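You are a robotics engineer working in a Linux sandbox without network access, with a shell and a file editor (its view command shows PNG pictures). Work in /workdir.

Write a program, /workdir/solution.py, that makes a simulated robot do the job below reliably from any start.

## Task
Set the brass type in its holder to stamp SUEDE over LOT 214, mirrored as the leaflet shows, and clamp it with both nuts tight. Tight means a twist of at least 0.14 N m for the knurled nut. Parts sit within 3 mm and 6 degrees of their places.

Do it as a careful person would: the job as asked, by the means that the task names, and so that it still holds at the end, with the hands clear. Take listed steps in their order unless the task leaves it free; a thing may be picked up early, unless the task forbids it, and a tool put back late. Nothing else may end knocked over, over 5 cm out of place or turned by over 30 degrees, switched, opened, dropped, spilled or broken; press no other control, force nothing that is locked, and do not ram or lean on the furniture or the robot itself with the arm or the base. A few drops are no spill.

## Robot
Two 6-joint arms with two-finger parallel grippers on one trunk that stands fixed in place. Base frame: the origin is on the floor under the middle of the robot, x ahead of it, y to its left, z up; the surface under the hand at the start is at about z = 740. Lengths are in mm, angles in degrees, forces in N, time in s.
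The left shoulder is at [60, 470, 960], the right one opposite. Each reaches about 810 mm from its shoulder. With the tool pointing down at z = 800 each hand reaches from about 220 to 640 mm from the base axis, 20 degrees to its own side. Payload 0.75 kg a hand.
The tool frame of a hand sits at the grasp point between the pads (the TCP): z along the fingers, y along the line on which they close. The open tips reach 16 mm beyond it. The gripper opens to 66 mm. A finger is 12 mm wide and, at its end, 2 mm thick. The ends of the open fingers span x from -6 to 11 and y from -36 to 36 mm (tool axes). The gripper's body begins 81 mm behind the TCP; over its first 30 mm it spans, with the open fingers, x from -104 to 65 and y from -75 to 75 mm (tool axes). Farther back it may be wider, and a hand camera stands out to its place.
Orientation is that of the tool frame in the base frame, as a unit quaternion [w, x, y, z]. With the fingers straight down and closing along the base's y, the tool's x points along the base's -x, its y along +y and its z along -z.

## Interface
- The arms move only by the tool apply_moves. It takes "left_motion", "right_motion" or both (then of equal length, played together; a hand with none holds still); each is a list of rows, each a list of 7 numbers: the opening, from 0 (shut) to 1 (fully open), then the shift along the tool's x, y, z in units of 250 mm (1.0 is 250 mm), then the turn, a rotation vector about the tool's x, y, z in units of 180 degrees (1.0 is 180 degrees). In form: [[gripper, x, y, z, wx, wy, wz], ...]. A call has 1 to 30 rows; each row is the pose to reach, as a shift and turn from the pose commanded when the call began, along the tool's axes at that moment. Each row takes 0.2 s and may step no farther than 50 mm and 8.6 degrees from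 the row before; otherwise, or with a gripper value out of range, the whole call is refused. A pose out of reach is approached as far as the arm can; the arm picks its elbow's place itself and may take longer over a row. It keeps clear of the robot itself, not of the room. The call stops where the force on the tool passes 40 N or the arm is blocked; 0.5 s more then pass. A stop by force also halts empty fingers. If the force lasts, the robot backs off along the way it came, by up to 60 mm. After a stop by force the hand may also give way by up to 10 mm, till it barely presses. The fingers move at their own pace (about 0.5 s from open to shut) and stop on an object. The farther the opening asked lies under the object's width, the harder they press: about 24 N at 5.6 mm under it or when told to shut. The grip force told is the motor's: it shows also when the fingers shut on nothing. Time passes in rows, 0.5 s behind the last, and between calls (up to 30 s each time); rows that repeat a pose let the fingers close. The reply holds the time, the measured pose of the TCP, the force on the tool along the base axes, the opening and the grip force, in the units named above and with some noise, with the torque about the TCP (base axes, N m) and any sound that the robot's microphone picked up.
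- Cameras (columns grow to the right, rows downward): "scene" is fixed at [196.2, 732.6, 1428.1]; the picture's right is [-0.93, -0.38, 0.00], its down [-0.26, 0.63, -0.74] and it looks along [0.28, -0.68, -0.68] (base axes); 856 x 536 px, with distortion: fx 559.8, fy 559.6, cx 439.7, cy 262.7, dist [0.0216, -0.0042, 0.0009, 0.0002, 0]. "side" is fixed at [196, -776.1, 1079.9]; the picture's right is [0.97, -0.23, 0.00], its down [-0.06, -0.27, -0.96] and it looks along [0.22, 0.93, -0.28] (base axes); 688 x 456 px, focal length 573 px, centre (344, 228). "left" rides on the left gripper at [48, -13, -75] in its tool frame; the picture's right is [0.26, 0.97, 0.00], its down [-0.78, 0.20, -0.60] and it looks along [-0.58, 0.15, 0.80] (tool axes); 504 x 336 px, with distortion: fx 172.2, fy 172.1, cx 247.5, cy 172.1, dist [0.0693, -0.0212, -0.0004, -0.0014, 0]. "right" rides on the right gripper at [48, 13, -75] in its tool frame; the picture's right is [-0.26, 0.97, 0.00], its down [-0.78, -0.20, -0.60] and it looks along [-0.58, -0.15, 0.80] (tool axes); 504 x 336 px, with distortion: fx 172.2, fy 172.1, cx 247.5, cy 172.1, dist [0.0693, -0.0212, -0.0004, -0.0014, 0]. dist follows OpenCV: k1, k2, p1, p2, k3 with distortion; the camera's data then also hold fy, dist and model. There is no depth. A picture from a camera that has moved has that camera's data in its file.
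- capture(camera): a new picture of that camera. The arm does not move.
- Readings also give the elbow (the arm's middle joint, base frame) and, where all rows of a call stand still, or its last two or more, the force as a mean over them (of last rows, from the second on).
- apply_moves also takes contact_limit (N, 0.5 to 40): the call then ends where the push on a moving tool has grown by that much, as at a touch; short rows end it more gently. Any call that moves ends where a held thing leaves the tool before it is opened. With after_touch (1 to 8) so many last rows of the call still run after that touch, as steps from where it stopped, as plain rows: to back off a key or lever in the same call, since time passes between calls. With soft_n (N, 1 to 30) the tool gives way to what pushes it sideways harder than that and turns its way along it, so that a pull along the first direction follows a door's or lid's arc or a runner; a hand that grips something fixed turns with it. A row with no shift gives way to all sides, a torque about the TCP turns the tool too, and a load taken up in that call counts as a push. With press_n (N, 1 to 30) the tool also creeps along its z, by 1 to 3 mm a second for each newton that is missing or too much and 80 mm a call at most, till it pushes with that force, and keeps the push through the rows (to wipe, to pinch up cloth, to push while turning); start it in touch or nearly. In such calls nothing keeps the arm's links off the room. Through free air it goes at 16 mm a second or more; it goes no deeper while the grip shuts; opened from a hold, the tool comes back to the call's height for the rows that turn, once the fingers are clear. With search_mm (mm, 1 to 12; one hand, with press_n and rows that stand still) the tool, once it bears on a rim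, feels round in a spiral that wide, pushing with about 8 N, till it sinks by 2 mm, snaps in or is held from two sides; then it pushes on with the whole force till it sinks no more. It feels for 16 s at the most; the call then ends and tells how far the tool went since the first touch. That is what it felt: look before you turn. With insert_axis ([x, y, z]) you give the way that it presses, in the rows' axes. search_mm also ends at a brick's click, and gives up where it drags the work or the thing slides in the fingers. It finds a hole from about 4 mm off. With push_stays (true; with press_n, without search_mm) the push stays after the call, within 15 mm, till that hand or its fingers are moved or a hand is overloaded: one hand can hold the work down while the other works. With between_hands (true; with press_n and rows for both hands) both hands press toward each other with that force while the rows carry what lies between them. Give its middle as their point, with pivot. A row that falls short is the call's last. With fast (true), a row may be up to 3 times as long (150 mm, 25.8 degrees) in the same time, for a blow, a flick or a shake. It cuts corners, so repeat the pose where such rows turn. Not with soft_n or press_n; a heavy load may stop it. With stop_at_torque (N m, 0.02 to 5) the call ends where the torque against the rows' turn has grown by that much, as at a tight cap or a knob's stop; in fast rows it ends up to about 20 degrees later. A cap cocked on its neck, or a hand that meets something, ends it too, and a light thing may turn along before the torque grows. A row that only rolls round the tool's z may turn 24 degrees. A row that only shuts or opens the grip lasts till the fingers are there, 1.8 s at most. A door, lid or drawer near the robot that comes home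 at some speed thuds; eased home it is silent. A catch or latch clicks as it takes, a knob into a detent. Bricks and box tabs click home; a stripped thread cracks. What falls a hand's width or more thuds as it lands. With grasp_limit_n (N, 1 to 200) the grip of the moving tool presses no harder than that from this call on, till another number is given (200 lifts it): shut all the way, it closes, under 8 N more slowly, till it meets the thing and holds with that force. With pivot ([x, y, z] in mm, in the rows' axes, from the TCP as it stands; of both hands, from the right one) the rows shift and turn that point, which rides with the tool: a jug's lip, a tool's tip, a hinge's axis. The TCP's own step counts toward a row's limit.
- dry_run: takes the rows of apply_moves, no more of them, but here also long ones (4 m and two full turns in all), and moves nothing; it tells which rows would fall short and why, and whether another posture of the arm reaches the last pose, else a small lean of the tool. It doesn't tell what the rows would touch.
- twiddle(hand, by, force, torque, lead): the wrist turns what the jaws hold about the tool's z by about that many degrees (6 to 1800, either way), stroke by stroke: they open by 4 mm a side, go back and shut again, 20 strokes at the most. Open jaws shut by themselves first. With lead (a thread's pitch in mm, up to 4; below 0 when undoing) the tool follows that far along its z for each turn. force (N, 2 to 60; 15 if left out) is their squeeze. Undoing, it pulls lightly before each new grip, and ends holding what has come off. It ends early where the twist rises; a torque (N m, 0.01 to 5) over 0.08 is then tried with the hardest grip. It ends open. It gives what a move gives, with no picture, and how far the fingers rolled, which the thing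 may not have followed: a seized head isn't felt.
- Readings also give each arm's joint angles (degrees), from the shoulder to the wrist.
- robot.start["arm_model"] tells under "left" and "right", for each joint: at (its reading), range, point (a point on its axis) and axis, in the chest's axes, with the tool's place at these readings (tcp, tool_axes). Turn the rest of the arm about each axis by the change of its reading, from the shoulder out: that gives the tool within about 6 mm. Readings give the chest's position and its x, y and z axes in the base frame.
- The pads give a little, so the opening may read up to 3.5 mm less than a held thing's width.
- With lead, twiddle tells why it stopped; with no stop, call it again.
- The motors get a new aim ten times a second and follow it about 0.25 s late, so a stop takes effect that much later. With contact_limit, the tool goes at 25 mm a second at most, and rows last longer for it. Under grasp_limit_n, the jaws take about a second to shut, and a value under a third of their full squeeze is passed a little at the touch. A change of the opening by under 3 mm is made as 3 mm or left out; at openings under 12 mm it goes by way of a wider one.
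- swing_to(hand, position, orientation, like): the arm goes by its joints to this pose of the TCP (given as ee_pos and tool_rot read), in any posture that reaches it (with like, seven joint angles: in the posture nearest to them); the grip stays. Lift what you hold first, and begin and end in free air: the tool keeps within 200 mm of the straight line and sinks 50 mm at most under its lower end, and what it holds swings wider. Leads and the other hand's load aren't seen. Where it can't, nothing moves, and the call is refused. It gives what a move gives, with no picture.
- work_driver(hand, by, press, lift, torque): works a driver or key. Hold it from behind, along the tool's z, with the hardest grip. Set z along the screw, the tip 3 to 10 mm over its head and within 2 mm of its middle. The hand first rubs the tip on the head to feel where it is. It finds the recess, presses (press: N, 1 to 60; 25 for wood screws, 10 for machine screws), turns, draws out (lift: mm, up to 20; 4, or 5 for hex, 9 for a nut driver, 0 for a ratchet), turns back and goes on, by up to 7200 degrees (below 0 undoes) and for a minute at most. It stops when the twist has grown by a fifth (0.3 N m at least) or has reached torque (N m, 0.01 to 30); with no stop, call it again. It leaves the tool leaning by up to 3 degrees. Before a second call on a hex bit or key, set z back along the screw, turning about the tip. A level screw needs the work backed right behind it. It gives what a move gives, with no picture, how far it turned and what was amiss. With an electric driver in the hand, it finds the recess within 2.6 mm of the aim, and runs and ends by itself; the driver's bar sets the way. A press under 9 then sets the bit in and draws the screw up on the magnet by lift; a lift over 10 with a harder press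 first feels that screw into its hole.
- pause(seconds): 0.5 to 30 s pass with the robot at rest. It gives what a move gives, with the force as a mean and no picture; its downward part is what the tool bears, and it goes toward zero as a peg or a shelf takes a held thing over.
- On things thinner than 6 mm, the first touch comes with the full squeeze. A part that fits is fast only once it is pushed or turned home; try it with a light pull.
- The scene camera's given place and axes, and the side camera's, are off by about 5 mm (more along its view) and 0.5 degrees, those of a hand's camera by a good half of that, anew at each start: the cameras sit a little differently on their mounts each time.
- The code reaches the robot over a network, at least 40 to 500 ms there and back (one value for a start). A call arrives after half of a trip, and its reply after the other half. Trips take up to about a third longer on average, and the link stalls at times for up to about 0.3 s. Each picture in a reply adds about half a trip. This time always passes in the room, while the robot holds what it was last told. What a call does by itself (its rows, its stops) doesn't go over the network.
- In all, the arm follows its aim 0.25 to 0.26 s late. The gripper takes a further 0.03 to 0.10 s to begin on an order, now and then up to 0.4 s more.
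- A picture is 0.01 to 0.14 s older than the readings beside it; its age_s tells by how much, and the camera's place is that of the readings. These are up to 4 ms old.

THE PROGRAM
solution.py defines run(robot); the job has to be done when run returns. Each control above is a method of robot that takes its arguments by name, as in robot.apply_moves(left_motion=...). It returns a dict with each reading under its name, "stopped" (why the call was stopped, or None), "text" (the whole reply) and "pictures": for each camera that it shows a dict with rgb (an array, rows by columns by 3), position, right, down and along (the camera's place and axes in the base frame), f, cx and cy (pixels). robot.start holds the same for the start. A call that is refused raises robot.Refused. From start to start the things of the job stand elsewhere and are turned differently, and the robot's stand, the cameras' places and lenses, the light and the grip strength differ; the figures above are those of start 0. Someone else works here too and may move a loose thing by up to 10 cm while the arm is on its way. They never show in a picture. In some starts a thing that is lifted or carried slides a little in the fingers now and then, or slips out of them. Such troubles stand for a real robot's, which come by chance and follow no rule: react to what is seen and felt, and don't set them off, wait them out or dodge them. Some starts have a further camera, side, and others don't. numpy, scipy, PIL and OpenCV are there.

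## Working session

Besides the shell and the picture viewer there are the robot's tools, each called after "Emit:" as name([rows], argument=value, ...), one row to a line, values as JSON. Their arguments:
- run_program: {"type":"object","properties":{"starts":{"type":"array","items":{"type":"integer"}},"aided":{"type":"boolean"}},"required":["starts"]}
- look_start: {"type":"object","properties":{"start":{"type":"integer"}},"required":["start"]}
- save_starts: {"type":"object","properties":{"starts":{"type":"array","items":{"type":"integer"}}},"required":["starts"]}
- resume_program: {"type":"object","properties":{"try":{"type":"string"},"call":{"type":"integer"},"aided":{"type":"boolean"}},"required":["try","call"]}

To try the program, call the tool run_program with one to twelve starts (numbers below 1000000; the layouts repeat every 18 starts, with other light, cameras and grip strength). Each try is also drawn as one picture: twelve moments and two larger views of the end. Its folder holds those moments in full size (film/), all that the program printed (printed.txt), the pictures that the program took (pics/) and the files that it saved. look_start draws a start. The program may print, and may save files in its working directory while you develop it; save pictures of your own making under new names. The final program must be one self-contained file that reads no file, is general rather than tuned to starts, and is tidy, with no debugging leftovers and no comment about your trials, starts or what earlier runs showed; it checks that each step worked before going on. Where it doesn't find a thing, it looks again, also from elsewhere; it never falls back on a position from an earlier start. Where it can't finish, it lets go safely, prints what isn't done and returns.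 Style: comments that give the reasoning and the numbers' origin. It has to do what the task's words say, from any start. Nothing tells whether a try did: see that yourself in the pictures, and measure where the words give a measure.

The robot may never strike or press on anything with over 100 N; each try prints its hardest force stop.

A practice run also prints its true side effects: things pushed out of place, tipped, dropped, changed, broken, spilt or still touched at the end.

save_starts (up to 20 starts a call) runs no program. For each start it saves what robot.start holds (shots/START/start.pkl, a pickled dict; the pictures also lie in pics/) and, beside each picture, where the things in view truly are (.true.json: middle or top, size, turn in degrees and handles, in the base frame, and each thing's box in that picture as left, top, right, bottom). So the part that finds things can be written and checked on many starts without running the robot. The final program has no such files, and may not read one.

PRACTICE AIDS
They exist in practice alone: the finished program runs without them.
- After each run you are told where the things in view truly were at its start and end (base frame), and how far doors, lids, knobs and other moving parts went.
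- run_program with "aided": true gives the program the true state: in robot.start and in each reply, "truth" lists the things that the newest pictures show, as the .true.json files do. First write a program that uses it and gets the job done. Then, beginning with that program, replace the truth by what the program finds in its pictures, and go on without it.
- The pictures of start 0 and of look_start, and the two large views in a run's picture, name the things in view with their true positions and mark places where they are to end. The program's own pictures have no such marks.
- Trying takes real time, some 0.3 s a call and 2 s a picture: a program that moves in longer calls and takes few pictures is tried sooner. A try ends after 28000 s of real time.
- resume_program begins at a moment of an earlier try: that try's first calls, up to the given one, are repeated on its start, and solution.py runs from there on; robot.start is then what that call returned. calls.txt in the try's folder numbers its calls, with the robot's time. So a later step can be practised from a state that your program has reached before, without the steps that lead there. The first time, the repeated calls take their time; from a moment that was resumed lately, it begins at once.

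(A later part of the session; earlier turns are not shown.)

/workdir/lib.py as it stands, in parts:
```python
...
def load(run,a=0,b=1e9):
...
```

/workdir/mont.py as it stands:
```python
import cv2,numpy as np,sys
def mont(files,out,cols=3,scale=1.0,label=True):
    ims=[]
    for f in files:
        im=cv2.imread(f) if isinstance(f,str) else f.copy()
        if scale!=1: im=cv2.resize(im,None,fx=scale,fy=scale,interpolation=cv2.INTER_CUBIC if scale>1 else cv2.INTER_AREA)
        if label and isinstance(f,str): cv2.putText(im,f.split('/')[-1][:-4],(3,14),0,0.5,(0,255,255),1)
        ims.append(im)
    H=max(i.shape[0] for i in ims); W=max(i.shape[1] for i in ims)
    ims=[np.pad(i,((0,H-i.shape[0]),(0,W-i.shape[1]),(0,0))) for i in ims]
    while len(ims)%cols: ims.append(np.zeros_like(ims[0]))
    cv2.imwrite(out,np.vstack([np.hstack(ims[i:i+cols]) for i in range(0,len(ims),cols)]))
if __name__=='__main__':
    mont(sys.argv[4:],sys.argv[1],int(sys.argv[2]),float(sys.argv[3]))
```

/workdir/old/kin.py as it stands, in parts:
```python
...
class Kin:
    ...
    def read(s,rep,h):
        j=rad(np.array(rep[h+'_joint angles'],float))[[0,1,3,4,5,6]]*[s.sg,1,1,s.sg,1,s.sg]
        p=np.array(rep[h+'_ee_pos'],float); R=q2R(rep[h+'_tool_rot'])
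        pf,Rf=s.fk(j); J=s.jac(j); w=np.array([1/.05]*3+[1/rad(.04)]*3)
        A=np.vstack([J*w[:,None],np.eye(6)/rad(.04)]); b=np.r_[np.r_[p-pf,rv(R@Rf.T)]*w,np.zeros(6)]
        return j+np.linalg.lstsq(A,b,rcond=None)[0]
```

```bash
cd /workdir && cat src/80_job.py src/dev.py; cat lib.py m46.py exp22.py
```

```text
# ---------------------------------------------------------------- the job

# The leaflet's two lines, with the red stripe toward the setter: each is set from right to left.
LINES = {ROW_Y: ("S", "U", "E", "D", "E"), -ROW_Y: ("L", "O", "T", "spacer", "2", "1", "4")}
SYMMETRIC = ("O", "1", "spacer", "bar")         # the same after a half turn
GLYPH_TOP = 13 + FACE - POCKET_DEPTH            # heights over the holder's top
NUT_HOME, NUT_ON_TIP = BAR_HEIGHT + NUT_HEIGHT / 2, 16.3
PITCH = 1.0
# Over the 0.14 N m asked by the reading's friction and twice its scatter, and under the 0.3 at
# which a nut rolls out of the pads. Past its seat a nut takes 0.015 N m more for each degree.
TIGHT = 0.23
# Places to try in turn (mm) where a hole does not find its stud at once.
FEELING = [0 * Z] + [about(Z, 135 * k) @ X * (0.6 + 0.08 * k) for k in range(8)]


class Job(Handler):

    def __init__(self, robot):
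        super().__init__(robot)
        self.placed = {}        # the thing last put at each place of the holder

    def at_place(self, place):
        thing = self.placed.get(place)
        return thing if thing in self.fitted else None

    def fit(self, place, thing):
        self.placed[place] = thing
        self.fitted.append(thing)
        return thing

    def local(self, T):
        return inv(self.holder.T) @ T

    def find(self, name):
        """A loose thing by its name. Type that lies with its face hidden is stood up and read."""
        kind, searched = "type" if name in SORTS else name, False
        while not (things := [thing for thing in self.loose if thing.name == name]):
            unread = [thing for thing in self.loose if thing.name == kind]
            if unread:
                likeliest = min(unread, key=lambda thing: abs(np.ptp(thing.shape.corners[:, 0]) - WIDTH[name]))
                self.put_down(self.fetch(likeliest, []))
            elif searched:
                raise Trouble(f"no {name} was found")
            else:
                searched = True
                self.search_everywhere(kind)
        return things[0]

    # ---- a load over its seat, which is a pose in the holder's axes

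    def tool_for(self, seat, shift):
        return self.holder.T @ shifted(seat, shift) @ inv(self.held.T)

    def offset(self, seat):
        return (self.local(self.active.tool @ self.held.T) - seat)[:3, 3]

    def bring(self, thing, goals, aside=0, lean_cost=1.0):
        """Carries a thing to above one of the goals, or to that far aside; returns that goal."""
        if thing.name in SYMMETRIC:
            goals = [goal @ pose(R=about(Z, half)) for goal in goals for half in (0, 180)]
        goal = self.local(self.fetch(thing, [self.holder.T @ goal for goal in goals], lean_cost).target)
        self.check_holder([self.carry(self.tool_for(goal, aside))])
        return goal

    def look_over(self, seat, shift):
        """A last look at load and holder from nearly the final posture, where the arm's errors
        are the same."""
        arm = self.active
        goal = self.tool_for(seat, shift)
        arm.approach(goal, Z * max((arm.tool - goal)[2, 3] - 4, 7), learning=0.5)
        view = arm.look()
        self.check_load(view)
        self.check_holder([view])

    # ---- the type

    @staticmethod
    def seat_of(y, index):
        """The rows are 1.4 mm shorter than their pockets; each piece is pushed to the right."""
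        *before, name = LINES[y][:index + 1]
        x = POCKET_END - sum(WIDTH[other] for other in before) - WIDTH[name] / 2
        return pose([x, y, -POCKET_DEPTH - SHAPES[name].corners[:, 2].min()])

    def clear_holder(self, y, index):
        """Takes off what has fallen onto the holder, and what stands in the row after a gap."""
        for thing in filter(None, (self.at_place((y, later)) for later in range(index, len(LINES[y])))):
            self.fitted.remove(thing)
            self.loose.append(thing)
        while strays := [thing for thing in self.loose
                         if thing.name != "bar" and self.holder.beside(thing.at[:2]) < 0]:
            self.put_down(self.fetch(min(strays, key=lambda thing: self.local(thing.T)[0, 3]), []))

    def set_piece(self, y, index):
        """A piece comes down 6 mm clear of its neighbour and is then slid up to it. The last one
        has no such room: it closes up the row while over the rim, and slides down the neighbour."""
        self.clear_holder(y, index)
        name, seat, outward = LINES[y][index], self.seat_of(y, index), np.sign(y) * Y
        last = index == len(LINES[y]) - 1
        short = index and (self.local(self.at_place((y, index - 1)).T) - self.seat_of(y, index - 1))[0, 3]
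        clear = (min(short, 0) - 6) * X
        goal = self.bring(self.find(name), [shifted(seat, 4.5 * Z if last else clear + X)], clear if last else -X)
        seat, arm = pose(seat[:3, 3], goal[:3, :3]), self.active
        along = self.holder.T[:3, 0] * last
        down = along / 3 - Z

        for tries, across in enumerate(2 * (0.1, 0.7, -0.5, 0.1, 1.3, -1.1)):
            if tries % 3 == 0:
                self.look_over(seat, clear + (POCKET_DEPTH + 4) * Z)
            shift = across * outward + ((0.7 + 0.3 * tries) * X if last else clear)
            over = self.tool_for(seat, shift + (POCKET_DEPTH + 2) * Z)
            arm.settle(over, -6 * down, 0.6 if last else 0.8, 1.2, against=along)
            start = self.offset(seat)  # DEV
            arm.nudge(shifted(over, 8 * down))
            say('  over', start, 'down', self.offset(seat), 'trim', arm.trim)  # DEV
            if self.offset(seat)[2] < POCKET_DEPTH - 2.5:
                break
        else:
            raise Trouble(f"the {name} does not go into its pocket")
        # Onto the floor, up to its neighbour, and out to the wall to leave the bar the most room.
        for depth in (1.5, 3.5):
            arm.nudge(self.tool_for(seat, 1.5 * X + 2 * outward - depth * Z))
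            say('  slid', self.offset(seat))  # DEV
            if self.offset(seat)[2] < 1.5:
                break
        short = min(self.offset(seat)[0], 0)
        self.fit((y, index), self.let_go()).T = self.holder.T @ shifted(seat, short * X)
        for earlier in range(index):
            thing = self.at_place((y, earlier))
            thing.T = pose(apply(self.holder.T, self.seat_of(y, earlier)[:3, 3]), thing.T[:3, :3])
        self.check_pieces([arm.look()], [(y, index)])

    def check_pieces(self, views, places):
        """Raises Lost for a piece that also further pictures do not show well seated."""
        self.check_holder(views)
        for place in places:
            thing, shown = self.at_place(place), views
            while not self.well_seated(shown, thing, self.seat_of(*place)):
                if len(shown) > len(views) + 2:
                    raise Lost(thing)
                shown = self.look_round(thing.at, 110, 1, shown)

    def well_seated(self, views, thing, seat):
        views = [self.screened(view, thing) for view in views]
        T, score = refine(views, thing.shape, thing.T, (2, 1, 1, 2, 2, 3))
        there = score > 0.15 if thing.name == "spacer" else glyph_match(views, thing.name, T) > 0.75
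        miss = self.local(T) @ inv(seat)
        say('  seated', thing.name, (self.local(T) - seat)[:3, 3], round(tilt(miss), 1), round(wrap(yaw(miss), 180), 1), round(score, 2), thing.name != 'spacer' and round(glyph_match(views, thing.name, T), 2), len(views))  # DEV
        # Until its row is closed up, a piece may stand some way short of its seat.
        if there and (abs((self.local(T) - seat)[:3, 3] + 3 * X) < [5.5, 1.8, 1.8]).all() and max(
                tilt(miss), abs(wrap(yaw(miss), 180))) < 5:
            thing.T = T
            return True
        return False

    def set_next_piece(self):
        """True when none is lacking and pictures from three sides show them all well seated."""
        places = [(y, index) for y, names in LINES.items() for index in range(len(names))]
        for place in places:
            if not self.at_place(place):
                say('PIECE', LINES[place[0]][place[1]]); checkpoint(self, f'piece{places.index(place)}')  # DEV
                self.set_piece(*place)
                return False
        self.check_pieces(self.look_round(self.holder.at, 120, 3), places)
        return True

    def set_type(self):
        if not any(self.insist(self.set_next_piece) for _ in range(40)):
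            raise Trouble("the type does not stay in its place")

    # ---- the bar

    def measure_bar(self, bar, guesses):
        """Fits the bar to a close picture of each end, starting from the best of the guesses."""
        views = [self.look_at(apply(bar.T, x * X), 110) for x in (STUD_X, -STUD_X)]
        screened = [self.screened(view, bar) for view in views]
        T, score = max((refine(screened, bar.shape, guess, (3, 3, 1, 2, 1, 3)) for guess in guesses),
                       key=lambda fit: fit[1])
        say('  bar', apply(self.local(T), [[82, 0, 0], [-82, 0, 0]]).ravel(), round(score, 2), truth_miss(self, 'bar', T))  # DEV
        if score < 0.3:
            raise Lost(bar)
        bar.T = T
        if bar in self.fitted:
            self.check_holder(views)
            bar.T = T

    def drop_bar(self):
        """The fingers have to stay above the glyphs, so the bar falls the last bit onto its studs."""
        bar = self.find("bar")
        self.measure_bar(bar, [bar.T])
        seat = self.bring(bar, [pose([0, 0, 32])])
        arm = self.active
        points = np.vstack([finger_points(arm.gap + RELEASE, [0]).reshape(-1, 3), self.load_points()])
        lowest = apply(self.local(self.tool_for(seat, 0)), points)[:, 2].min()
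        height = (GLYPH_TOP + 1.2 - lowest) * Z
        self.look_over(seat, height + 2 * Z)
        arm.settle(self.tool_for(seat, height), 6 * Z, 0.4, 0.7, hold=12)       # hold: let it creep first
        say('  drop from', self.offset(seat) + [0, 0, 32])  # DEV
        self.fit("bar", self.let_go())

    def guide_bar(self, bar, holes):
        """Takes the bar by its higher end, beyond the type, and feels it onto its studs."""
        high = np.argmax(holes[:, 2])
        move = Planner(self, bar, [shifted(bar.T, -min(holes[high, 2] - BAR_HEIGHT, 8) * Z)],
                       holds=pinches(bar, (68, -68)[high])).first_move()
        arm, T = move.arm, self.grasp(bar, move)
        if T is None:
            return
        start = self.local(arm.tool)
        holes = apply(start @ T, [STUD_X * X, -STUD_X * X])
        span = holes[0] - holes[1]
        straight = pose(R=about(Z, -deg(np.arctan(span[1] / span[0])))) @ pose(-holes.mean(0) * [1, 1, 0])
        fall = holes[high, 2] - BAR_HEIGHT / 2
        for shift in FEELING:
            over = self.holder.T @ shifted(straight @ start, shift + Z)
            arm.approach(over, 4 * Z)
            arm.nudge(shifted(over, -min(fall, 12) * Z))
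            say('  guided', (self.local(arm.tool) - straight @ start)[:3, 3], fall)  # DEV
            if (start - self.local(arm.tool))[2, 3] > min(fall, 12) - 4:
                break
        self.let_go()

    def set_bar(self):
        if not self.at_place("bar"):
            self.drop_bar()
        bar = self.at_place("bar")
        for _ in range(5):
            # Each end lies on the holder, on its stud's tip or on the type.
            heights = np.array([0, STUD_HEIGHT, GLYPH_TOP + 1]) + BAR_HEIGHT / 2
            self.measure_bar(bar, [self.holder.T @ pose([0, 0, (a + b) / 2], turn(Y * (b - a) / 2 / STUD_X))
                                   for a, b in itertools.product(heights, repeat=2)])
            holes = apply(self.local(bar.T), [STUD_X * X, -STUD_X * X])
            if holes[:, 2].max() < BAR_HEIGHT / 2 + 1.8:
                return
            self.guide_bar(bar, holes)
        raise Trouble("the bar does not go down over its studs")

    # ---- the nuts

    def start_nut(self, x):
        """Sets a nut on the stud's tip, into whose chamfer it sinks by 2.5 mm, and turns it on."""
        seat = self.bring(self.find("nut"), [pose([x, 0, NUT_ON_TIP], about(Z, degrees) @ about(X, flip))
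                                             for degrees in range(0, 360, 20) for flip in (0, 180)],
                          lean_cost=30)
        arm = self.active
        for tries, shift in enumerate(FEELING):
            if tries % 3 == 0:
                self.look_over(seat, 6 * Z)
            arm.settle(self.tool_for(seat, shift + 4 * Z), 6 * Z, 0.4, 0.9)
            over = self.offset(seat)  # DEV
            arm.nudge(self.tool_for(seat, shift - 2 * Z))
            say('  over', over, 'down', self.offset(seat))  # DEV
            if self.offset(seat)[2] < 1.2:
                break
        else:
            raise Trouble("the nut does not find its stud")
        self.held = None
        nut = self.fit(x, Thing("nut", self.holder.T @ pose([x, 0, NUT_ON_TIP])))
        rolls = self.free_rolls(arm, arm.joints_for(arm.tool), nut)
        if rolls[0] - 10 < deg(arm.q[5]) < rolls[1]:
            arm.spin(rolls[1] - deg(arm.q[5]), stop_at_torque=0.2)
        arm.grip(NUT + RELEASE + 1)

    def free_rolls(self, arm, q, nut):
        """The widest range of the wrist's roll in which the hand is clear and its pads stay
        within 5 degrees of upright."""
        rolls = np.arange(-160, 161, 4)
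        poses = np.array([arm.tool_at(np.r_[q[:5], rad(roll)]) for roll in rolls])
        free = ((arm.slack(poses) > -3) & (abs(poses[:, 2, 1]) < np.sin(rad(5)))
                & (self.room(poses, NUT + RELEASE + 1, [nut, self.at_place("bar")]) > 1))
        runs, _ = ndimage.label(free)
        widest = rolls[runs == np.argmax(np.bincount(runs, free))]
        return (widest[0], widest[-1]) if free.any() else (0, 0)

    def stroke_for(self, nut):
        """The arm, the tool's pose at the start of a stroke and the stroke's length in degrees.
        The tool's axis goes through the nut, and leans only as far as the reach demands."""
        for lean, arm in itertools.product(range(30), sorted(self.arms, key=lambda arm: arm is not self.active)):
            outward = unit((nut.at - arm.shoulder) * [1, 1, 0])
            T = pose(nut.at, about(np.cross(outward, Z), lean) @ from_above(np.cross(Z, outward)))
            q = arm.joints_for(T @ pose((2 - TIP) * Z))
            if (q[:5] > LOWEST[:5]).all() and (q[:5] < HIGHEST[:5]).all():
                first, last = self.free_rolls(arm, q, nut)
                if last - first > 20:
                    # The fingertips' lowest corner stays 2 mm above the nut's underside.
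                    T = arm.tool_at(np.r_[q[:5], rad(first)])
                    lowest = apply(T, finger_points(NUT, [0]).reshape(-1, 3))[:, 2].min()
                    return arm, T @ pose(Z * (lowest - nut.at[2] + NUT_HEIGHT / 2 - 2)), last - first
        raise Trouble("the nut cannot be reached")

    def measure_nut(self, view, nut):
        """Its height over the holder, to about 0.5 mm."""
        self.check_holder([view])
        T, score = refine([view], nut.shape, nut.T, (0.3, 0.3, 2, 1, 1, 0.01))
        say('  nut', self.local(T)[:3, 3], round(score, 2), truth_miss(self, 'nut', T))  # DEV
        if score < 0.2 or not looks_like([view], nut):
            raise Lost(nut)
        return self.local(T)[2, 3]

    def tighten(self, arm, stroke):
        """Turns in small steps until the twist says tight (True) or the stroke is used up."""
        twists = [0, 0, 0]
        while stroke > 0:
            step = 2 if twists[-1] > 0.1 else 7
            arm.spin(step)
            stroke -= step
            twists.append(arm.twist)
            if np.mean(twists[-3:]) > TIGHT:
                say('  twists', np.array(twists[-12:]), arm.gap)  # DEV
                return True
        say('  twists', np.array(twists[3:]).mean(), np.array(twists[3:]).max(), arm.gap)  # DEV
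        return False

    def set_nut(self, x):
        if not self.at_place(x):
            self.start_nut(x)
        nut, turned = self.at_place(x), 0
        while turned < 360 * ((NUT_ON_TIP - NUT_HOME) / PITCH + 4):
            arm, start, stroke = self.stroke_for(nut)
            if arm is self.active and norm((arm.tool - start)[:3, 3]) < 8 and arm.tool[:3, 2] @ start[:3, 2] > 0.998:
                arm.nudge(shifted(arm.tool, 5 * Z), 3)
                arm.spin(deg(arm.joints_for(start) - arm.q)[5])
            else:
                self.let_go()
                self.travel(arm, self.hover(start), NUT + RELEASE + 1)
                self.check_holder([arm.look()])
                arm.approach(shifted(self.stroke_for(nut)[1], 4 * Z), 16 * Z, learning=0.5)
            height = self.measure_nut(arm.look(), nut)
            nut.T = self.holder.T @ pose([x, 0, max(height, NUT_HOME)])
            arm.settle(self.stroke_for(nut)[1], 5 * Z, 0.7, 0.9, hold=6)
            arm.grip(0)
            say('  stroke', arm.name, 'lean', round(180 - tilt(arm.tool)), stroke, 'gap', arm.gap, apply(self.local(arm.tool), TIP * Z) - x * X)  # DEV
            if not NUT - 4.5 < arm.gap < NUT + 1:
                raise Trouble("the fingers missed the nut")
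            # Quickly while it is surely off the bar, then feeling for the twist.
            quick = np.clip((height - NUT_HOME - 0.9) / PITCH * 360, 0, stroke)
            if quick > 0:
                arm.spin(quick, stop_at_torque=0.2)
            tight = quick < stroke and self.tighten(arm, stroke - quick)
            arm.grip(NUT + RELEASE + 1)
            turned += stroke
            nut.T = self.holder.T @ pose([x, 0, max(height - stroke / 360 * PITCH, NUT_HOME)])
            if tight:
                if self.measure_nut(arm.look(), nut) > NUT_HOME + 1.5:
                    raise Trouble("a nut binds before it meets the bar")
                self.let_go()
                return
        raise Trouble("a nut does not get tight")


def run(robot):
    job = Job(robot)
    steps = [("finding the parts", lambda: job.insist(job.survey)),
             ("setting the type", job.set_type),
             ("laying on the bar", lambda: job.insist(job.set_bar)),
             ("tightening the first nut", lambda: job.insist(job.set_nut, STUD_X)),
             ("tightening the second nut", lambda: job.insist(job.set_nut, -STUD_X))]
    try:
        while steps:
            say('STEP', steps[0][0]); job.layout and checkpoint(job, steps[0][0])  # DEV
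            steps[0][1]()
            steps.pop(0)
    except Trouble as trouble:
        print(f"Not done: {', '.join(name for name, _ in steps)} ({trouble}).")
    job.astray.clear()
    try:
        job.insist(job.stand_back)
    except Trouble as trouble:
        print(f"The hand could not be taken clear ({trouble}).")

# ---- development only
import pickle, time, traceback, builtins
np.set_printoptions(precision=2,suppress=True,linewidth=170)
class Spy:
    def __init__(s,r): s.r=r; s.start=r.start; s.Refused=r.Refused; s.log=[('start',{},r.start)]; s.truth=r.start.get('truth'); s.now=0
    def __getattr__(s,name):
        def call(**kw):
            rep=getattr(s.r,name)(**kw); slim=dict(rep,pictures={c:{k:v for k,v in p.items() if k!='rgb'} for c,p in rep.get('pictures',{}).items()})
            s.log.append((name,kw,slim)); s.now=rep.get('time_s',s.now); return rep
        return call
VIEWS=[]; DUMP={}; SPY=[]
def say(*a):
    with open('say.txt','a') as f: builtins.print(f'[{len(SPY[0].log)-1} {SPY[0].now:.0f}s]',*a,file=f)
_look=Arm.look
def look(self,*a,**k):
    v=_look(self,*a,**k); v.meta=dict(call=len(self.robot.log)-1,T=v.T,arm=self.name,gains=self.gains,gap=self.gap,cam=self.camera,q=v.q,located=v.located); VIEWS.append(v.meta); return v
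Arm.look=look
_place=Arm.place
def place(self,v):
    _place(self,v)
    if hasattr(v,'meta'): v.meta.update(T=v.T,cam=self.camera)
Arm.place=place
FOLLOW=DUMP['follow']=[]
_follow=Arm.follow
def follow(self,path,opening=None,ease=True,learning=.35,**o):
    q0,free=self.q,learning>0; _follow(self,path,opening,ease,learning,**o)
    FOLLOW.append(dict(call=len(self.robot.log)-1,arm=self.name,q0=q0,path=path,q=self.q,bias=self.bias.copy(),ease=ease,free=free,cmd=self.command,shoulder=self.shoulder))
Arm.follow=follow
def state_of(b):
    th=lambda t:t and dict(name=t.name,T=t.T,score=t.score,parts=[(p.outline,p.z0,p.z1) for p in t.shape.parts])
    L=b.layout
    return dict(fits=[a.fit.copy() for a in b.arms],sight=[list(a.sightings) for a in b.arms],bias=[a.bias.copy() for a in b.arms],
        layout=L and dict(low=L.low,high=L.high,middle=L.middle,front=L.front,fixtures=[th(t) for t in L.fixtures]),
        holder=th(b.holder),rest=th(b.rest),loose=[th(t) for t in b.loose],fitted=[th(t) for t in b.fitted])
def checkpoint(b,key,**more):
    th=lambda t:t and dict(name=t.name,T=t.T,score=t.score,parts=[(p.outline,p.z0,p.z1) for p in t.shape.parts])
    s=state_of(b); s.update(call=len(b.robot.log)-1,held=th(b.held),active=b.active and b.active.name,more=more,origin=b.origin,placed={k:b.fitted.index(t) for k,t in b.placed.items() if t in b.fitted},
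        arms=[{k:copy.deepcopy(v) for k,v in a.__dict__.items() if k not in('robot','reply')} for a in b.arms],
        plain={k:copy.deepcopy(v) for k,v in b.__dict__.items() if k not in('placed','astray','robot','arms','layout','holder','rest','loose','fitted','active','held','random') and isinstance(v,(int,float,dict,set,list,tuple))})
    DUMP[key]=s
def thing_of(t):
    if t is None: return None
    if t['name'] in SHAPES: return Thing(t['name'],t['T'],score=t['score'])
    parts=[Prism(*p) for p in t['parts']]
    return Thing(t['name'],t['T'],Shape(parts,[p.edges(1.8) if t['name']=='type' else p.edges(200) for p in parts]),t['score'])
def restore(spy,s):
    b=Job.__new__(Job); b.robot=spy; b.arms=[]; b.random=np.random.default_rng(0); b.__dict__.update(s.get('plain',{}))
    for a in s['arms']:
        arm=Arm.__new__(Arm); arm.__dict__.update(a); arm.robot=spy; b.arms.append(arm)
        if arm.name+'_ee_pos' in spy.start: arm.take(spy.start)
    L=b.layout=Layout.__new__(Layout); L.__dict__.update(s['layout']); L.fixtures=[thing_of(t) for t in L.fixtures]
    L.leaflet=L.fixtures[0]; L.boards=[t for t in L.fixtures if t.name=='board']
    b.holder,b.rest,b.held=(thing_of(s[k]) for k in ('holder','rest','held'))
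    b.loose=[thing_of(t) for t in s['loose']]; b.fitted=[thing_of(t) for t in s['fitted']]
    b.astray=[]; b.placed={k:b.fitted[i] for k,i in s.get('placed',{}).items()}; b.origin=s.get('origin')
    b.active={a.name:a for a in b.arms}.get(s['active']); return b
def dump(spy):
    import resource
    say('END cpu',round(time.process_time()),'MB',resource.getrusage(0).ru_maxrss//1024)
    pickle.dump(dict(log=spy.log,views=VIEWS,dump=DUMP),open('log.pkl','wb'))
def truth_miss(b,name,T):
    """estimate minus the nearest true thing, in the frame tied to the holder"""
    rep=b.robot.log[-1][2]
    if not rep.get('truth'): return ''
    th=rep['truth']; th=th['things'] if isinstance(th,dict) else th
    h=[t for t in th if 'holder' in t['name']]
    if h and 'off' not in DUMP and b.holder: DUMP['off']=(apply(b.holder.T,[0,-3.1,0])-h[0]['centre'])*[1,1,0]
    if 'off' not in DUMP or not th: return ''
    t=min(th,key=lambda t:norm(T[:3,3]-DUMP['off']-t['centre']))
    return f"true{T[:3,3]-DUMP['off']-t['centre']} yaw {wrap(yaw(T)-t['yaw'],180):.0f} tilt {tilt(T):.0f}/{t['tilt']}"
real_run=run
def main(spy): real_run(spy)
def run(robot):
    spy=Spy(robot); SPY.append(spy)
    try: main(spy)
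    except Exception as e:
        say(traceback.format_exc()); builtins.print('EXC',repr(e)[:100])
    finally: dump(spy)
import glob,pickle,sys,json,time
for f in sorted(glob.glob('/workdir/src/[0-9]*.py')): exec(compile(open(f).read(),f,'exec'))
from mont import mont
say=print; truth_miss=lambda *a:''; checkpoint=lambda *a:0
np.set_printoptions(precision=2,suppress=True,linewidth=170)
def load(run,a=0,b=1e9):
    f=sorted(glob.glob(f'/workdir/runs/{run}/log.pkl'))[-1]; d=pickle.load(open(f,'rb')); V=[]
    caps=[i for i,l in enumerate(d['log']) if l[0]=='capture']
    files=sorted(glob.glob(f[:-7]+'pics/*.png'),key=lambda s:int(s.split('/')[-1].split('_')[0])); files=dict(zip(caps[::-1],files[::-1]))
    for m in d['views']:
        if not a<=m['call']<=b: continue
        p=d['log'][m['call']][2]['pictures'][m['arm']]
        v=View(p if 'rgb' in p else dict(p,rgb=cv2.imread(files[m['call']])[...,::-1]),m['gains']); v.__dict__.update(m); v.tool=v.T@inv(v.cam); V.append(v.without(finger_solids(v.tool,v.gap)))
    return d,V
def bgr(a): return np.ascontiguousarray(np.clip(a,0,255).astype(np.uint8)[...,::-1])
def rect(v,T,x0,x1,y0,y1,s,img=None):
    """plane z=0 of frame T, x to the right, y up"""
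    xs,ys=np.arange(x0,x1,s)+s/2,np.arange(y1,y0,-s)-s/2
    P=np.stack([*np.meshgrid(xs,ys),np.zeros((len(ys),len(xs)))],-1)
    return cv2.remap(v.rgb if img is None else img,v.pixels(apply(T,P)).astype(np.float32),None,cv2.INTER_CUBIC)
def gridded(im,x0,x1,y0,y1,s,step=10,gam=1.0,lines=False):
    im=bgr(255*(np.clip(im,0,255)/255)**gam)
    for x in range(int(np.ceil(x0/step))*step,int(x1),step):
        u=int((x-x0)/s); cv2.line(im,(u,0),(u,im.shape[0] if lines else 14),(0,200,255) if x==0 else (0,200,0),1); cv2.putText(im,str(x),(u+1,10),0,.33,(0,0,255))
    for y in range(int(np.ceil(y0/step))*step,int(y1),step):
        u=int((y1-y)/s); cv2.line(im,(0,u),(im.shape[1] if lines else 14,u),(0,200,255) if y==0 else (0,200,0),1); cv2.putText(im,str(y),(0,u-1),0,.33,(0,0,255))
    return im
def stack(vs,T,x0,x1,y0,y1,s,pw=2):
    acc=0;W=0
    xs,ys=np.arange(x0,x1,s)+s/2,np.arange(y1,y0,-s)-s/2
    P=apply(T,np.stack([*np.meshgrid(xs,ys),np.zeros((len(ys),len(xs)))],-1))
    for v in vs:
        uv=v.pixels(P).astype(np.float32); d=v.eye-P; r=norm(d,axis=-1)
        w=v.sees(uv)*(np.maximum(d@T[:3,2],0)/r**2*100)**pw
        acc=acc+w[...,None]*cv2.remap(v.rgb,uv,None,cv2.INTER_CUBIC); W=W+w
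    return (acc/(W[...,None]+1e-9)).astype(np.float32)
def facing(v,c,half=24,n=160):
    """virtual upright camera aimed at c"""
    d=unit(c-v.eye); r=unit(np.cross(d,Z)); u=np.cross(r,d)
    return rect(v,pose(c,np.array([r,u,-d]).T),-half,half,-half,half,2*half/n)
def overlay(v,shape,T,half=22,n=220,gam=.7,c=None):
    c=T[:3,3] if c is None else c
    d=unit(c-v.eye); r=unit(np.cross(d,Z)); u=np.cross(r,d); F=pose(c,np.array([r,u,-d]).T)
    im=bgr(255*(np.clip(rect(v,F,-half,half,-half,half,2*half/n),0,255)/255)**gam)
    if shape is None: return im
    m=shape.marks[~shape.hides(shape.marks[:,:3],apply(inv(T),v.eye))]
    P=apply(inv(F)@T,m[:,:3]); e=apply(inv(F),v.eye); P=P[:,:2]*e[2]/(e[2]-P[:,2:])
    for x,y in P:
        i,j=int((half-y)*n/2/half),int((x+half)*n/2/half)
        if 0<=i<n and 0<=j<n: im[i,j]=(0,0,255) if n<200 else (0,255,0)
    return im
def groups(run):
    d,V=load(run); G={}
    for v in V:
        if v.tag: G.setdefault(tuple(v.tag[1]),[]).append(v)
    out=[]
    for t in d['dump']['truth']:
        c=np.array(t['centre'])+d['dump']['off']
        vs=[v for k in G for v in G[k] if v.tag[0]==t['name'] and norm(np.array(k)-c)<(3 if t['size'][0]<100 else 100)]
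        out.append((t,c,vs))
    return out,V
def thing_of(t):
    if t is None: return None
    if t['name'] in SHAPES: return Thing(t['name'],t['T'],score=t['score'])
    parts=[Prism(*p) for p in t['parts']]
    return Thing(t['name'],t['T'],Shape(parts,[p.edges(5) if t['name']=='type' else p.edges(200) for p in parts]),t['score'])
def bench_of(d,key='state',robot=None):
    s=d['dump'][key]
    class R: start=d['log'][0][2]
    b=Job(robot or R)
    for a,f,si in zip(b.arms,s['fits'],s['sight']): a.fit=f.copy(); a.sightings=list(si)
    L=b.layout=Layout.__new__(Layout); L.__dict__.update(s['layout']); L.fixtures=[thing_of(t) for t in L.fixtures]
    L.leaflet=L.fixtures[0]; L.boards=[t for t in L.fixtures if t.name=='board']
    b.holder,b.rest=(thing_of(s[k]) for k in ('holder','rest'))
    b.loose=[thing_of(t) for t in s['loose']]; b.fitted=[thing_of(t) for t in s['fitted']]
    return b
exec(open('/workdir/lib.py').read())
def job_of(run,key):
    d,V=load(run,0,0); s=d['dump'][key]; b=bench_of(d,key)
    for a,st in zip(b.arms,s['arms']): a.__dict__.update(st)
    b.placed={k:b.fitted[i] for k,i in s['placed'].items()}; b.active={a.name:a for a in b.arms}.get(s['active']); return d,b
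if __name__=='__main__':
    d,b=job_of('039_start5','piece8'); t=b.find('spacer'); seat=b.seat_of(-ROW_Y,3)
    goals=[b.holder.T@shifted(seat,-5*X)@pose(R=about(Z,h)) for h in (0,180)]
    P=Planner(b,t,goals)
    for st in (1,2):
        for g in np.flatnonzero(np.isfinite(P.put[st])):
            arm,fr,w=P.grips[g]; T=P.states[st]@fr; c=P.put[st,g]
            cr=P.crowding(False,st,g)
            if st==1: print(arm.name,w,'dir',b.local(T)[:3,2].round(2),round(c,1),cr.min().round(1),deg(arm.joints_for(T@pose([-3,0,-13]))).round())
def main(spy):
    b=Job(spy); stock=Bench.take_stock; Bench.take_stock=lambda *a:None
    b.survey(); DUMP['n0']=len(VIEWS); checkpoint(b,'state')
    b.look_everywhere(); DUMP['n1']=len(VIEWS)
    seen={}
    for l in spy.log:
        th=l[2].get('truth') or []; th=th['things'] if isinstance(th,dict) else th
        for t in th: seen[t['name'],tuple(np.round(np.array(t['centre'])/4))]=t
    th=DUMP['truth']=list(seen.values())
    h=[t for t in th if 'holder' in t['name']][0]
    off=DUMP['off']=(apply(b.holder.T,[0,-3.1,0])-h['centre'])*[1,1,0]
    DUMP['close']=[]
    for t in th:
        if 'nut' in t['name'] or 'spacer' in t['name'] or t['tilt']>5:
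            n=len(VIEWS); b.look_round(np.array([*(t['centre']+off)[:2],MAT_Z+14]),110,4); DUMP['close'].append((t,n))
```

```bash
cd /workdir && ls runs | tail -30 | tr '\n' ' '; cat > m47.py <<'EOF'
exec(open('/workdir/lib.py').read())
for run in sorted(glob.glob('runs/040_*')):
    run=run[5:]; d,V=load(run,0,0); D=d['dump']
    print(run,D['n0'],D['n1'],len(d['views']),D['off'])
    for t,n in D['close']: print('   ',t['name'],np.array(t['centre'])+D['off'],t['tilt'],t['yaw'],n)
print(D['truth'][0])
EOF
python3 m47.py
```

```text
029_start7 030_start4 030_start7 031_start4 031_start7 032_start7 033_start7 034_start7 035_start4 035_start7 036_start0 036_start1 036_start17 036_start2 036_start3 036_start5 036_start6 036_start8 037_start2 038_start7 039_start0 039_start17 039_start2 039_start5 040_start21 040_start24 040_start26 040_start27 040_start28 040_start29 040_start21 20 30 42 [-18.31 -19.67   0.  ]
    spacer block [562.69 283.33 750.  ] 0 161.0 30
    knurled nut [436.69 300.33 754.  ] 0 -2.0 34
    knurled nut [ 343.69 -288.67  744.  ] 0 53.0 38
040_start24 20 30 46 [-18.18  30.46   0.  ]
    brass type [ 368.82 -137.54  750.  ] 90 172.0 30
    spacer block [610.82 440.46 750.  ] 0 -42.0 34
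    knurled nut [433.82 241.46 750.  ] 90 -166.0 38
    knurled nut [579.82 -90.54 744.  ] 0 124.0 42
040_start26 20 30 42 [-17.72 -19.85   0.  ]
    spacer block [339.28 207.15 744.  ] 90 143.0 30
    knurled nut [333.28 104.15 744.  ] 0 165.0 34
    knurled nut [ 542.28 -243.85  744.  ] 0 68.0 38
040_start27 20 30 42 [-17.72 -19.51   0.  ]
    spacer block [538.28 305.49 750.  ] 0 149.0 30
    knurled nut [314.28 277.49 744.  ] 0 -20.0 34
    knurled nut [ 300.28 -122.51  744.  ] 0 46.0 38
040_start28 20 30 46 [-17.55  30.56   0.  ]
    spacer block [376.45 114.56 750.  ] 0 -41.0 30
    brass type [441.45  28.56 748.  ] 90 101.0 34
    knurled nut [606.45 433.56 744.  ] 0 143.0 38
    knurled nut [341.45  25.56 744.  ] 0 -1.0 42
040_start29 20 30 46 [-18.45 -20.39   0.  ]
    brass type [531.55 431.61 751.  ] 90 -45.0 30
    spacer block [363.55 211.61 750.  ] 0 172.0 34
    knurled nut [349.55 441.61 744.  ] 0 -52.0 38
    knurled nut [ 567.55 -127.39  744.  ] 0 148.0 42
{'name': 'type holder', 'centre': [419.0, 88.0, 759.0], 'size': [196.0, 86.0, 38.0], 'yaw': -173.0, 'tilt': 0, 'foot_top_z': [740.0, 778.0]}
```

Emit:
run_program(starts=[30,31,32,33,34,18], aided=true)

```text
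start 30: the program ran to its end; ended at 232 s after 102 calls; force stops 0; side effects: none; picture: runs/041_start30/film.png
truly, at the start (base frame, mm): type holder middle [478.0, 115.0, 759.0], turned -91.0 degrees; brass type middle [570.0, -53.0, 753.0], turned 106.0 degrees; brass type middle [401.0, 173.0, 753.0], turned -55.0 degrees; brass type middle [617.0, -50.0, 753.0], turned 33.0 degrees; brass type middle [625.0, 367.0, 753.0], turned 16.0 degrees; brass type middle [636.0, 417.0, 753.0], turned 53.0 degrees; brass type middle [338.0, -191.0, 753.0], turned -35.0 degrees; brass type middle [595.0, 287.0, 753.0], turned 126.0 degrees; brass type middle [357.0, -46.0, 753.0], turned 103.0 degrees; spacer block middle [396.0, 35.0, 750.0], turned -100.0 degrees; brass type middle [388.0, 231.0, 753.0], turned 24.0 degrees; brass type middle [547.0, -71.0, 746.0], turned -64.0 degrees; brass type middle [372.0, 114.0, 753.0], turned -107.0 degrees; clamp bar middle [569.0, 121.0, 758.0], turned -84.0 degrees; knurled nut middle [450.0, 359.0, 754.0], turned -66.0 degrees; knurled nut middle [574.0, -109.0, 744.0], turned 144.0 degrees
truly, at the end (base frame, mm): type holder middle [478.0, 115.0, 759.0], turned -91.0 degrees; brass type middle [570.0, -53.0, 753.0], turned 106.0 degrees; brass type middle [401.0, 173.0, 753.0], turned -55.0 degrees; brass type middle [617.0, -50.0, 753.0], turned 33.0 degrees; brass type middle [625.0, 367.0, 753.0], turned 16.0 degrees; brass type middle [636.0, 417.0, 753.0], turned 53.0 degrees; brass type middle [338.0, -191.0, 753.0], turned -35.0 degrees; brass type middle [595.0, 287.0, 753.0], turned 126.0 degrees; brass type middle [357.0, -46.0, 753.0], turned 103.0 degrees; spacer block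 middle [396.0, 35.0, 750.0], turned -100.0 degrees; brass type middle [388.0, 231.0, 753.0], turned 24.0 degrees; brass type middle [547.0, -71.0, 746.0], turned -64.0 degrees; brass type middle [372.0, 114.0, 753.0], turned -107.0 degrees; clamp bar middle [569.0, 121.0, 758.0], turned -84.0 degrees; knurled nut middle [450.0, 359.0, 754.0], turned -66.0 degrees; knurled nut middle [574.0, -109.0, 744.0], turned 144.0 degrees

start 31: the program ran to its end; ended at 206 s after 97 calls; force stops 0; side effects: none; picture: runs/041_start31/film.png
truly, at the start (base frame, mm): type holder middle [422.0, 130.0, 759.0], turned -77.0 degrees; brass type middle [371.0, -57.0, 763.0], turned -47.0 degrees; brass type middle [523.0, 454.0, 753.0], turned 19.0 degrees; brass type middle [578.0, -172.0, 753.0], turned -32.0 degrees; brass type middle [505.0, 326.0, 753.0], turned -111.0 degrees; brass type middle [552.0, 405.0, 753.0], turned -11.0 degrees; brass type middle [541.0, -108.0, 753.0], turned -167.0 degrees; brass type middle [554.0, 315.0, 753.0], turned -153.0 degrees; brass type middle [522.0, 11.0, 753.0], turned 4.0 degrees; spacer block middle [336.0, 312.0, 750.0], turned 8.0 degrees; brass type middle [308.0, 154.0, 753.0], turned -144.0 degrees; brass type middle [322.0, -112.0, 753.0], turned -122.0 degrees; brass type middle [536.0, -42.0, 753.0], turned -155.0 degrees; clamp bar middle [545.0, 147.0, 758.0], turned -84.0 degrees; knurled nut middle [432.0, 488.0, 744.0], turned 148.0 degrees; knurled nut middle [489.0, -235.0, 744.0], turned -76.0 degrees
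truly, at the end (base frame, mm): type holder middle [422.0, 130.0, 759.0], turned -77.0 degrees; brass type middle [371.0, -57.0, 763.0], turned -47.0 degrees; brass type middle [523.0, 454.0, 753.0], turned 19.0 degrees; brass type middle [578.0, -172.0, 753.0], turned -32.0 degrees; brass type middle [505.0, 326.0, 753.0], turned -111.0 degrees; brass type middle [552.0, 405.0, 753.0], turned -11.0 degrees; brass type middle [541.0, -108.0, 753.0], turned -167.0 degrees; brass type middle [554.0, 315.0, 753.0], turned -153.0 degrees; brass type middle [522.0, 11.0, 753.0], turned 4.0 degrees; spacer block middle [336.0, 312.0, 750.0], turned 8.0 degrees; brass type middle [308.0, 154.0, 753.0], turned -144.0 degrees; brass type middle [322.0, -112.0, 753.0], turned -122.0 degrees; brass type middle [536.0, -42.0, 753.0], turned -155.0 degrees; clamp bar middle [545.0, 147.0, 758.0], turned -84.0 degrees; knurled nut middle [432.0, 488.0, 744.0], turned 148.0 degrees; knurled nut middle [489.0, -235.0, 744.0], turned -76.0 degrees

start 32: the program ran to its end; ended at 220 s after 96 calls; force stops 0; side effects: none; picture: runs/041_start32/film.png
truly, at the start (base frame, mm): type holder middle [409.0, -38.0, 759.0], turned -91.0 degrees; brass type middle [292.0, -188.0, 753.0], turned -152.0 degrees; brass type middle [297.0, 238.0, 753.0], turned -111.0 degrees; brass type middle [489.0, 30.0, 753.0], turned -175.0 degrees; brass type middle [523.0, 167.0, 753.0], turned -25.0 degrees; brass type middle [489.0, 100.0, 753.0], turned 53.0 degrees; brass type middle [293.0, -254.0, 753.0], turned 36.0 degrees; brass type middle [308.0, 294.0, 753.0], turned -110.0 degrees; brass type middle [513.0, -249.0, 753.0], turned -175.0 degrees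; spacer block middle [282.0, 53.0, 750.0], turned -127.0 degrees; brass type middle [429.0, 199.0, 763.0], turned 97.0 degrees; brass type middle [632.0, -244.0, 753.0], turned -154.0 degrees; brass type middle [306.0, -55.0, 753.0], turned -47.0 degrees; clamp bar middle [535.0, -30.0, 758.0], turned -90.0 degrees; knurled nut middle [510.0, 227.0, 744.0], turned 137.0 degrees; knurled nut middle [296.0, -360.0, 744.0], turned 129.0 degrees
truly, at the end (base frame, mm): type holder middle [409.0, -38.0, 759.0], turned -91.0 degrees; brass type middle [292.0, -188.0, 753.0], turned -152.0 degrees; brass type middle [297.0, 238.0, 753.0], turned -111.0 degrees; brass type middle [489.0, 30.0, 753.0], turned -175.0 degrees; brass type middle [523.0, 167.0, 753.0], turned -25.0 degrees; brass type middle [489.0, 100.0, 753.0], turned 53.0 degrees; brass type middle [293.0, -254.0, 753.0], turned 36.0 degrees; brass type middle [308.0, 294.0, 753.0], turned -110.0 degrees; brass type middle [513.0, -249.0, 753.0], turned -175.0 degrees; spacer block middle [282.0, 53.0, 750.0], turned -127.0 degrees; brass type middle [429.0, 199.0, 763.0], turned 97.0 degrees; brass type middle [632.0, -244.0, 753.0], turned -154.0 degrees; brass type middle [306.0, -55.0, 753.0], turned -47.0 degrees; clamp bar middle [535.0, -30.0, 758.0], turned -90.0 degrees; knurled nut middle [510.0, 227.0, 744.0], turned 137.0 degrees; knurled nut middle [296.0, -360.0, 744.0], turned 129.0 degrees

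start 33: the program ran to its end; ended at 194 s after 95 calls; force stops 0; side effects: none; picture: runs/041_start33/film.png
truly, at the start (base frame, mm): type holder middle [457.0, 170.0, 759.0], turned -90.0 degrees; brass type middle [383.0, 106.0, 753.0], turned 147.0 degrees; brass type middle [368.0, 199.0, 753.0], turned 24.0 degrees; brass type middle [526.0, 128.0, 753.0], turned 152.0 degrees; brass type middle [398.0, 530.0, 763.0], turned -79.0 degrees; brass type middle [550.0, 539.0, 753.0], turned 152.0 degrees; brass type middle [376.0, -152.0, 753.0], turned -45.0 degrees; brass type middle [360.0, 311.0, 753.0], turned -177.0 degrees; brass type middle [389.0, 10.0, 753.0], turned 92.0 degrees; spacer block middle [524.0, 67.0, 750.0], turned -162.0 degrees; brass type middle [604.0, 314.0, 753.0], turned -119.0 degrees; brass type middle [514.0, -143.0, 763.0], turned -61.0 degrees; brass type middle [567.0, -74.0, 753.0], turned 152.0 degrees; clamp bar middle [588.0, 121.0, 758.0], turned -83.0 degrees; knurled nut middle [473.0, 304.0, 744.0], turned 143.0 degrees; knurled nut middle [514.0, -81.0, 754.0], turned 15.0 degrees
truly, at the end (base frame, mm): type holder middle [457.0, 170.0, 759.0], turned -90.0 degrees; brass type middle [383.0, 106.0, 753.0], turned 147.0 degrees; brass type middle [368.0, 199.0, 753.0], turned 24.0 degrees; brass type middle [526.0, 128.0, 753.0], turned 152.0 degrees; brass type middle [398.0, 530.0, 763.0], turned -79.0 degrees; brass type middle [550.0, 539.0, 753.0], turned 152.0 degrees; brass type middle [376.0, -152.0, 753.0], turned -45.0 degrees; brass type middle [360.0, 311.0, 753.0], turned -177.0 degrees; brass type middle [389.0, 10.0, 753.0], turned 92.0 degrees; spacer block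 middle [524.0, 67.0, 750.0], turned -162.0 degrees; brass type middle [604.0, 314.0, 753.0], turned -119.0 degrees; brass type middle [514.0, -143.0, 763.0], turned -61.0 degrees; brass type middle [567.0, -74.0, 753.0], turned 152.0 degrees; clamp bar middle [588.0, 121.0, 758.0], turned -83.0 degrees; knurled nut middle [473.0, 304.0, 744.0], turned 143.0 degrees; knurled nut middle [514.0, -81.0, 754.0], turned 15.0 degrees

start 34: the program ran to its end; ended at 234 s after 105 calls; force stops 0; side effects: none; picture: runs/041_start34/film.png
truly, at the start (base frame, mm): type holder middle [445.0, -16.0, 759.0], turned -88.0 degrees; brass type middle [378.0, -262.0, 763.0], turned -98.0 degrees; brass type middle [514.0, 140.0, 753.0], turned -126.0 degrees; brass type middle [586.0, -286.0, 753.0], turned -131.0 degrees; brass type middle [443.0, 216.0, 763.0], turned -143.0 degrees; brass type middle [278.0, 81.0, 753.0], turned -165.0 degrees; brass type middle [442.0, -157.0, 763.0], turned -52.0 degrees; brass type middle [341.0, 74.0, 753.0], turned 114.0 degrees; brass type middle [539.0, -297.0, 753.0], turned -39.0 degrees; spacer block middle [524.0, 182.0, 750.0], turned 96.0 degrees; brass type middle [472.0, 267.0, 763.0], turned -171.0 degrees; brass type middle [365.0, -91.0, 753.0], turned 38.0 degrees; brass type middle [498.0, -253.0, 748.0], turned 73.0 degrees; clamp bar middle [536.0, -51.0, 758.0], turned -94.0 degrees; knurled nut middle [308.0, 171.0, 744.0], turned -116.0 degrees; knurled nut middle [521.0, -207.0, 744.0], turned -130.0 degrees
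truly, at the end (base frame, mm): type holder middle [445.0, -16.0, 759.0], turned -88.0 degrees; brass type middle [378.0, -262.0, 763.0], turned -98.0 degrees; brass type middle [514.0, 140.0, 753.0], turned -126.0 degrees; brass type middle [586.0, -286.0, 753.0], turned -131.0 degrees; brass type middle [443.0, 216.0, 763.0], turned -143.0 degrees; brass type middle [278.0, 81.0, 753.0], turned -165.0 degrees; brass type middle [442.0, -157.0, 763.0], turned -52.0 degrees; brass type middle [341.0, 74.0, 753.0], turned 114.0 degrees; brass type middle [539.0, -297.0, 753.0], turned -39.0 degrees; spacer block middle [524.0, 182.0, 750.0], turned 96.0 degrees; brass type middle [472.0, 267.0, 763.0], turned -171.0 degrees; brass type middle [365.0, -91.0, 753.0], turned 38.0 degrees; brass type middle [498.0, -253.0, 748.0], turned 73.0 degrees; clamp bar middle [536.0, -51.0, 758.0], turned -94.0 degrees; knurled nut middle [308.0, 171.0, 744.0], turned -116.0 degrees; knurled nut middle [521.0, -207.0, 744.0], turned -130.0 degrees

start 18: the program ran to its end; ended at 200 s after 94 calls; force stops 0; side effects: none; picture: runs/041_start18/film.png
truly, at the start (base frame, mm): type holder middle [375.0, 50.0, 759.0], turned -8.0 degrees; brass type middle [342.0, -41.0, 753.0], turned 138.0 degrees; brass type middle [538.0, 245.0, 753.0], turned 177.0 degrees; brass type middle [587.0, -142.0, 753.0], turned -11.0 degrees; brass type middle [541.0, 339.0, 753.0], turned -7.0 degrees; brass type middle [281.0, 394.0, 753.0], turned -89.0 degrees; brass type middle [315.0, -152.0, 753.0], turned -3.0 degrees; brass type middle [329.0, 293.0, 753.0], turned 4.0 degrees; brass type middle [521.0, -95.0, 753.0], turned -120.0 degrees; spacer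 block middle [484.0, 307.0, 750.0], turned -131.0 degrees; brass type middle [308.0, 201.0, 753.0], turned -166.0 degrees; brass type middle [512.0, -155.0, 753.0], turned 16.0 degrees; brass type middle [363.0, 155.0, 753.0], turned 41.0 degrees; clamp bar middle [535.0, 70.0, 758.0], turned -90.0 degrees; knurled nut middle [467.0, 413.0, 751.0], turned -118.0 degrees; knurled nut middle [388.0, -304.0, 744.0], turned 95.0 degrees
truly, at the end (base frame, mm): type holder middle [375.0, 50.0, 759.0], turned -8.0 degrees; brass type middle [342.0, -41.0, 753.0], turned 138.0 degrees; brass type middle [538.0, 245.0, 753.0], turned 177.0 degrees; brass type middle [587.0, -142.0, 753.0], turned -11.0 degrees; brass type middle [541.0, 339.0, 753.0], turned -7.0 degrees; brass type middle [281.0, 394.0, 753.0], turned -89.0 degrees; brass type middle [315.0, -152.0, 753.0], turned -3.0 degrees; brass type middle [329.0, 293.0, 753.0], turned 4.0 degrees; brass type middle [521.0, -95.0, 753.0], turned -120.0 degrees; spacer block middle [484.0, 307.0, 750.0], turned -131.0 degrees; brass type middle [308.0, 201.0, 753.0], turned -166.0 degrees; brass type middle [512.0, -155.0, 753.0], turned 16.0 degrees; brass type middle [363.0, 155.0, 753.0], turned 41.0 degrees; clamp bar middle [535.0, 70.0, 758.0], turned -90.0 degrees; knurled nut middle [467.0, 413.0, 751.0], turned -118.0 degrees; knurled nut middle [388.0, -304.0, 744.0], turned 95.0 degrees
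```

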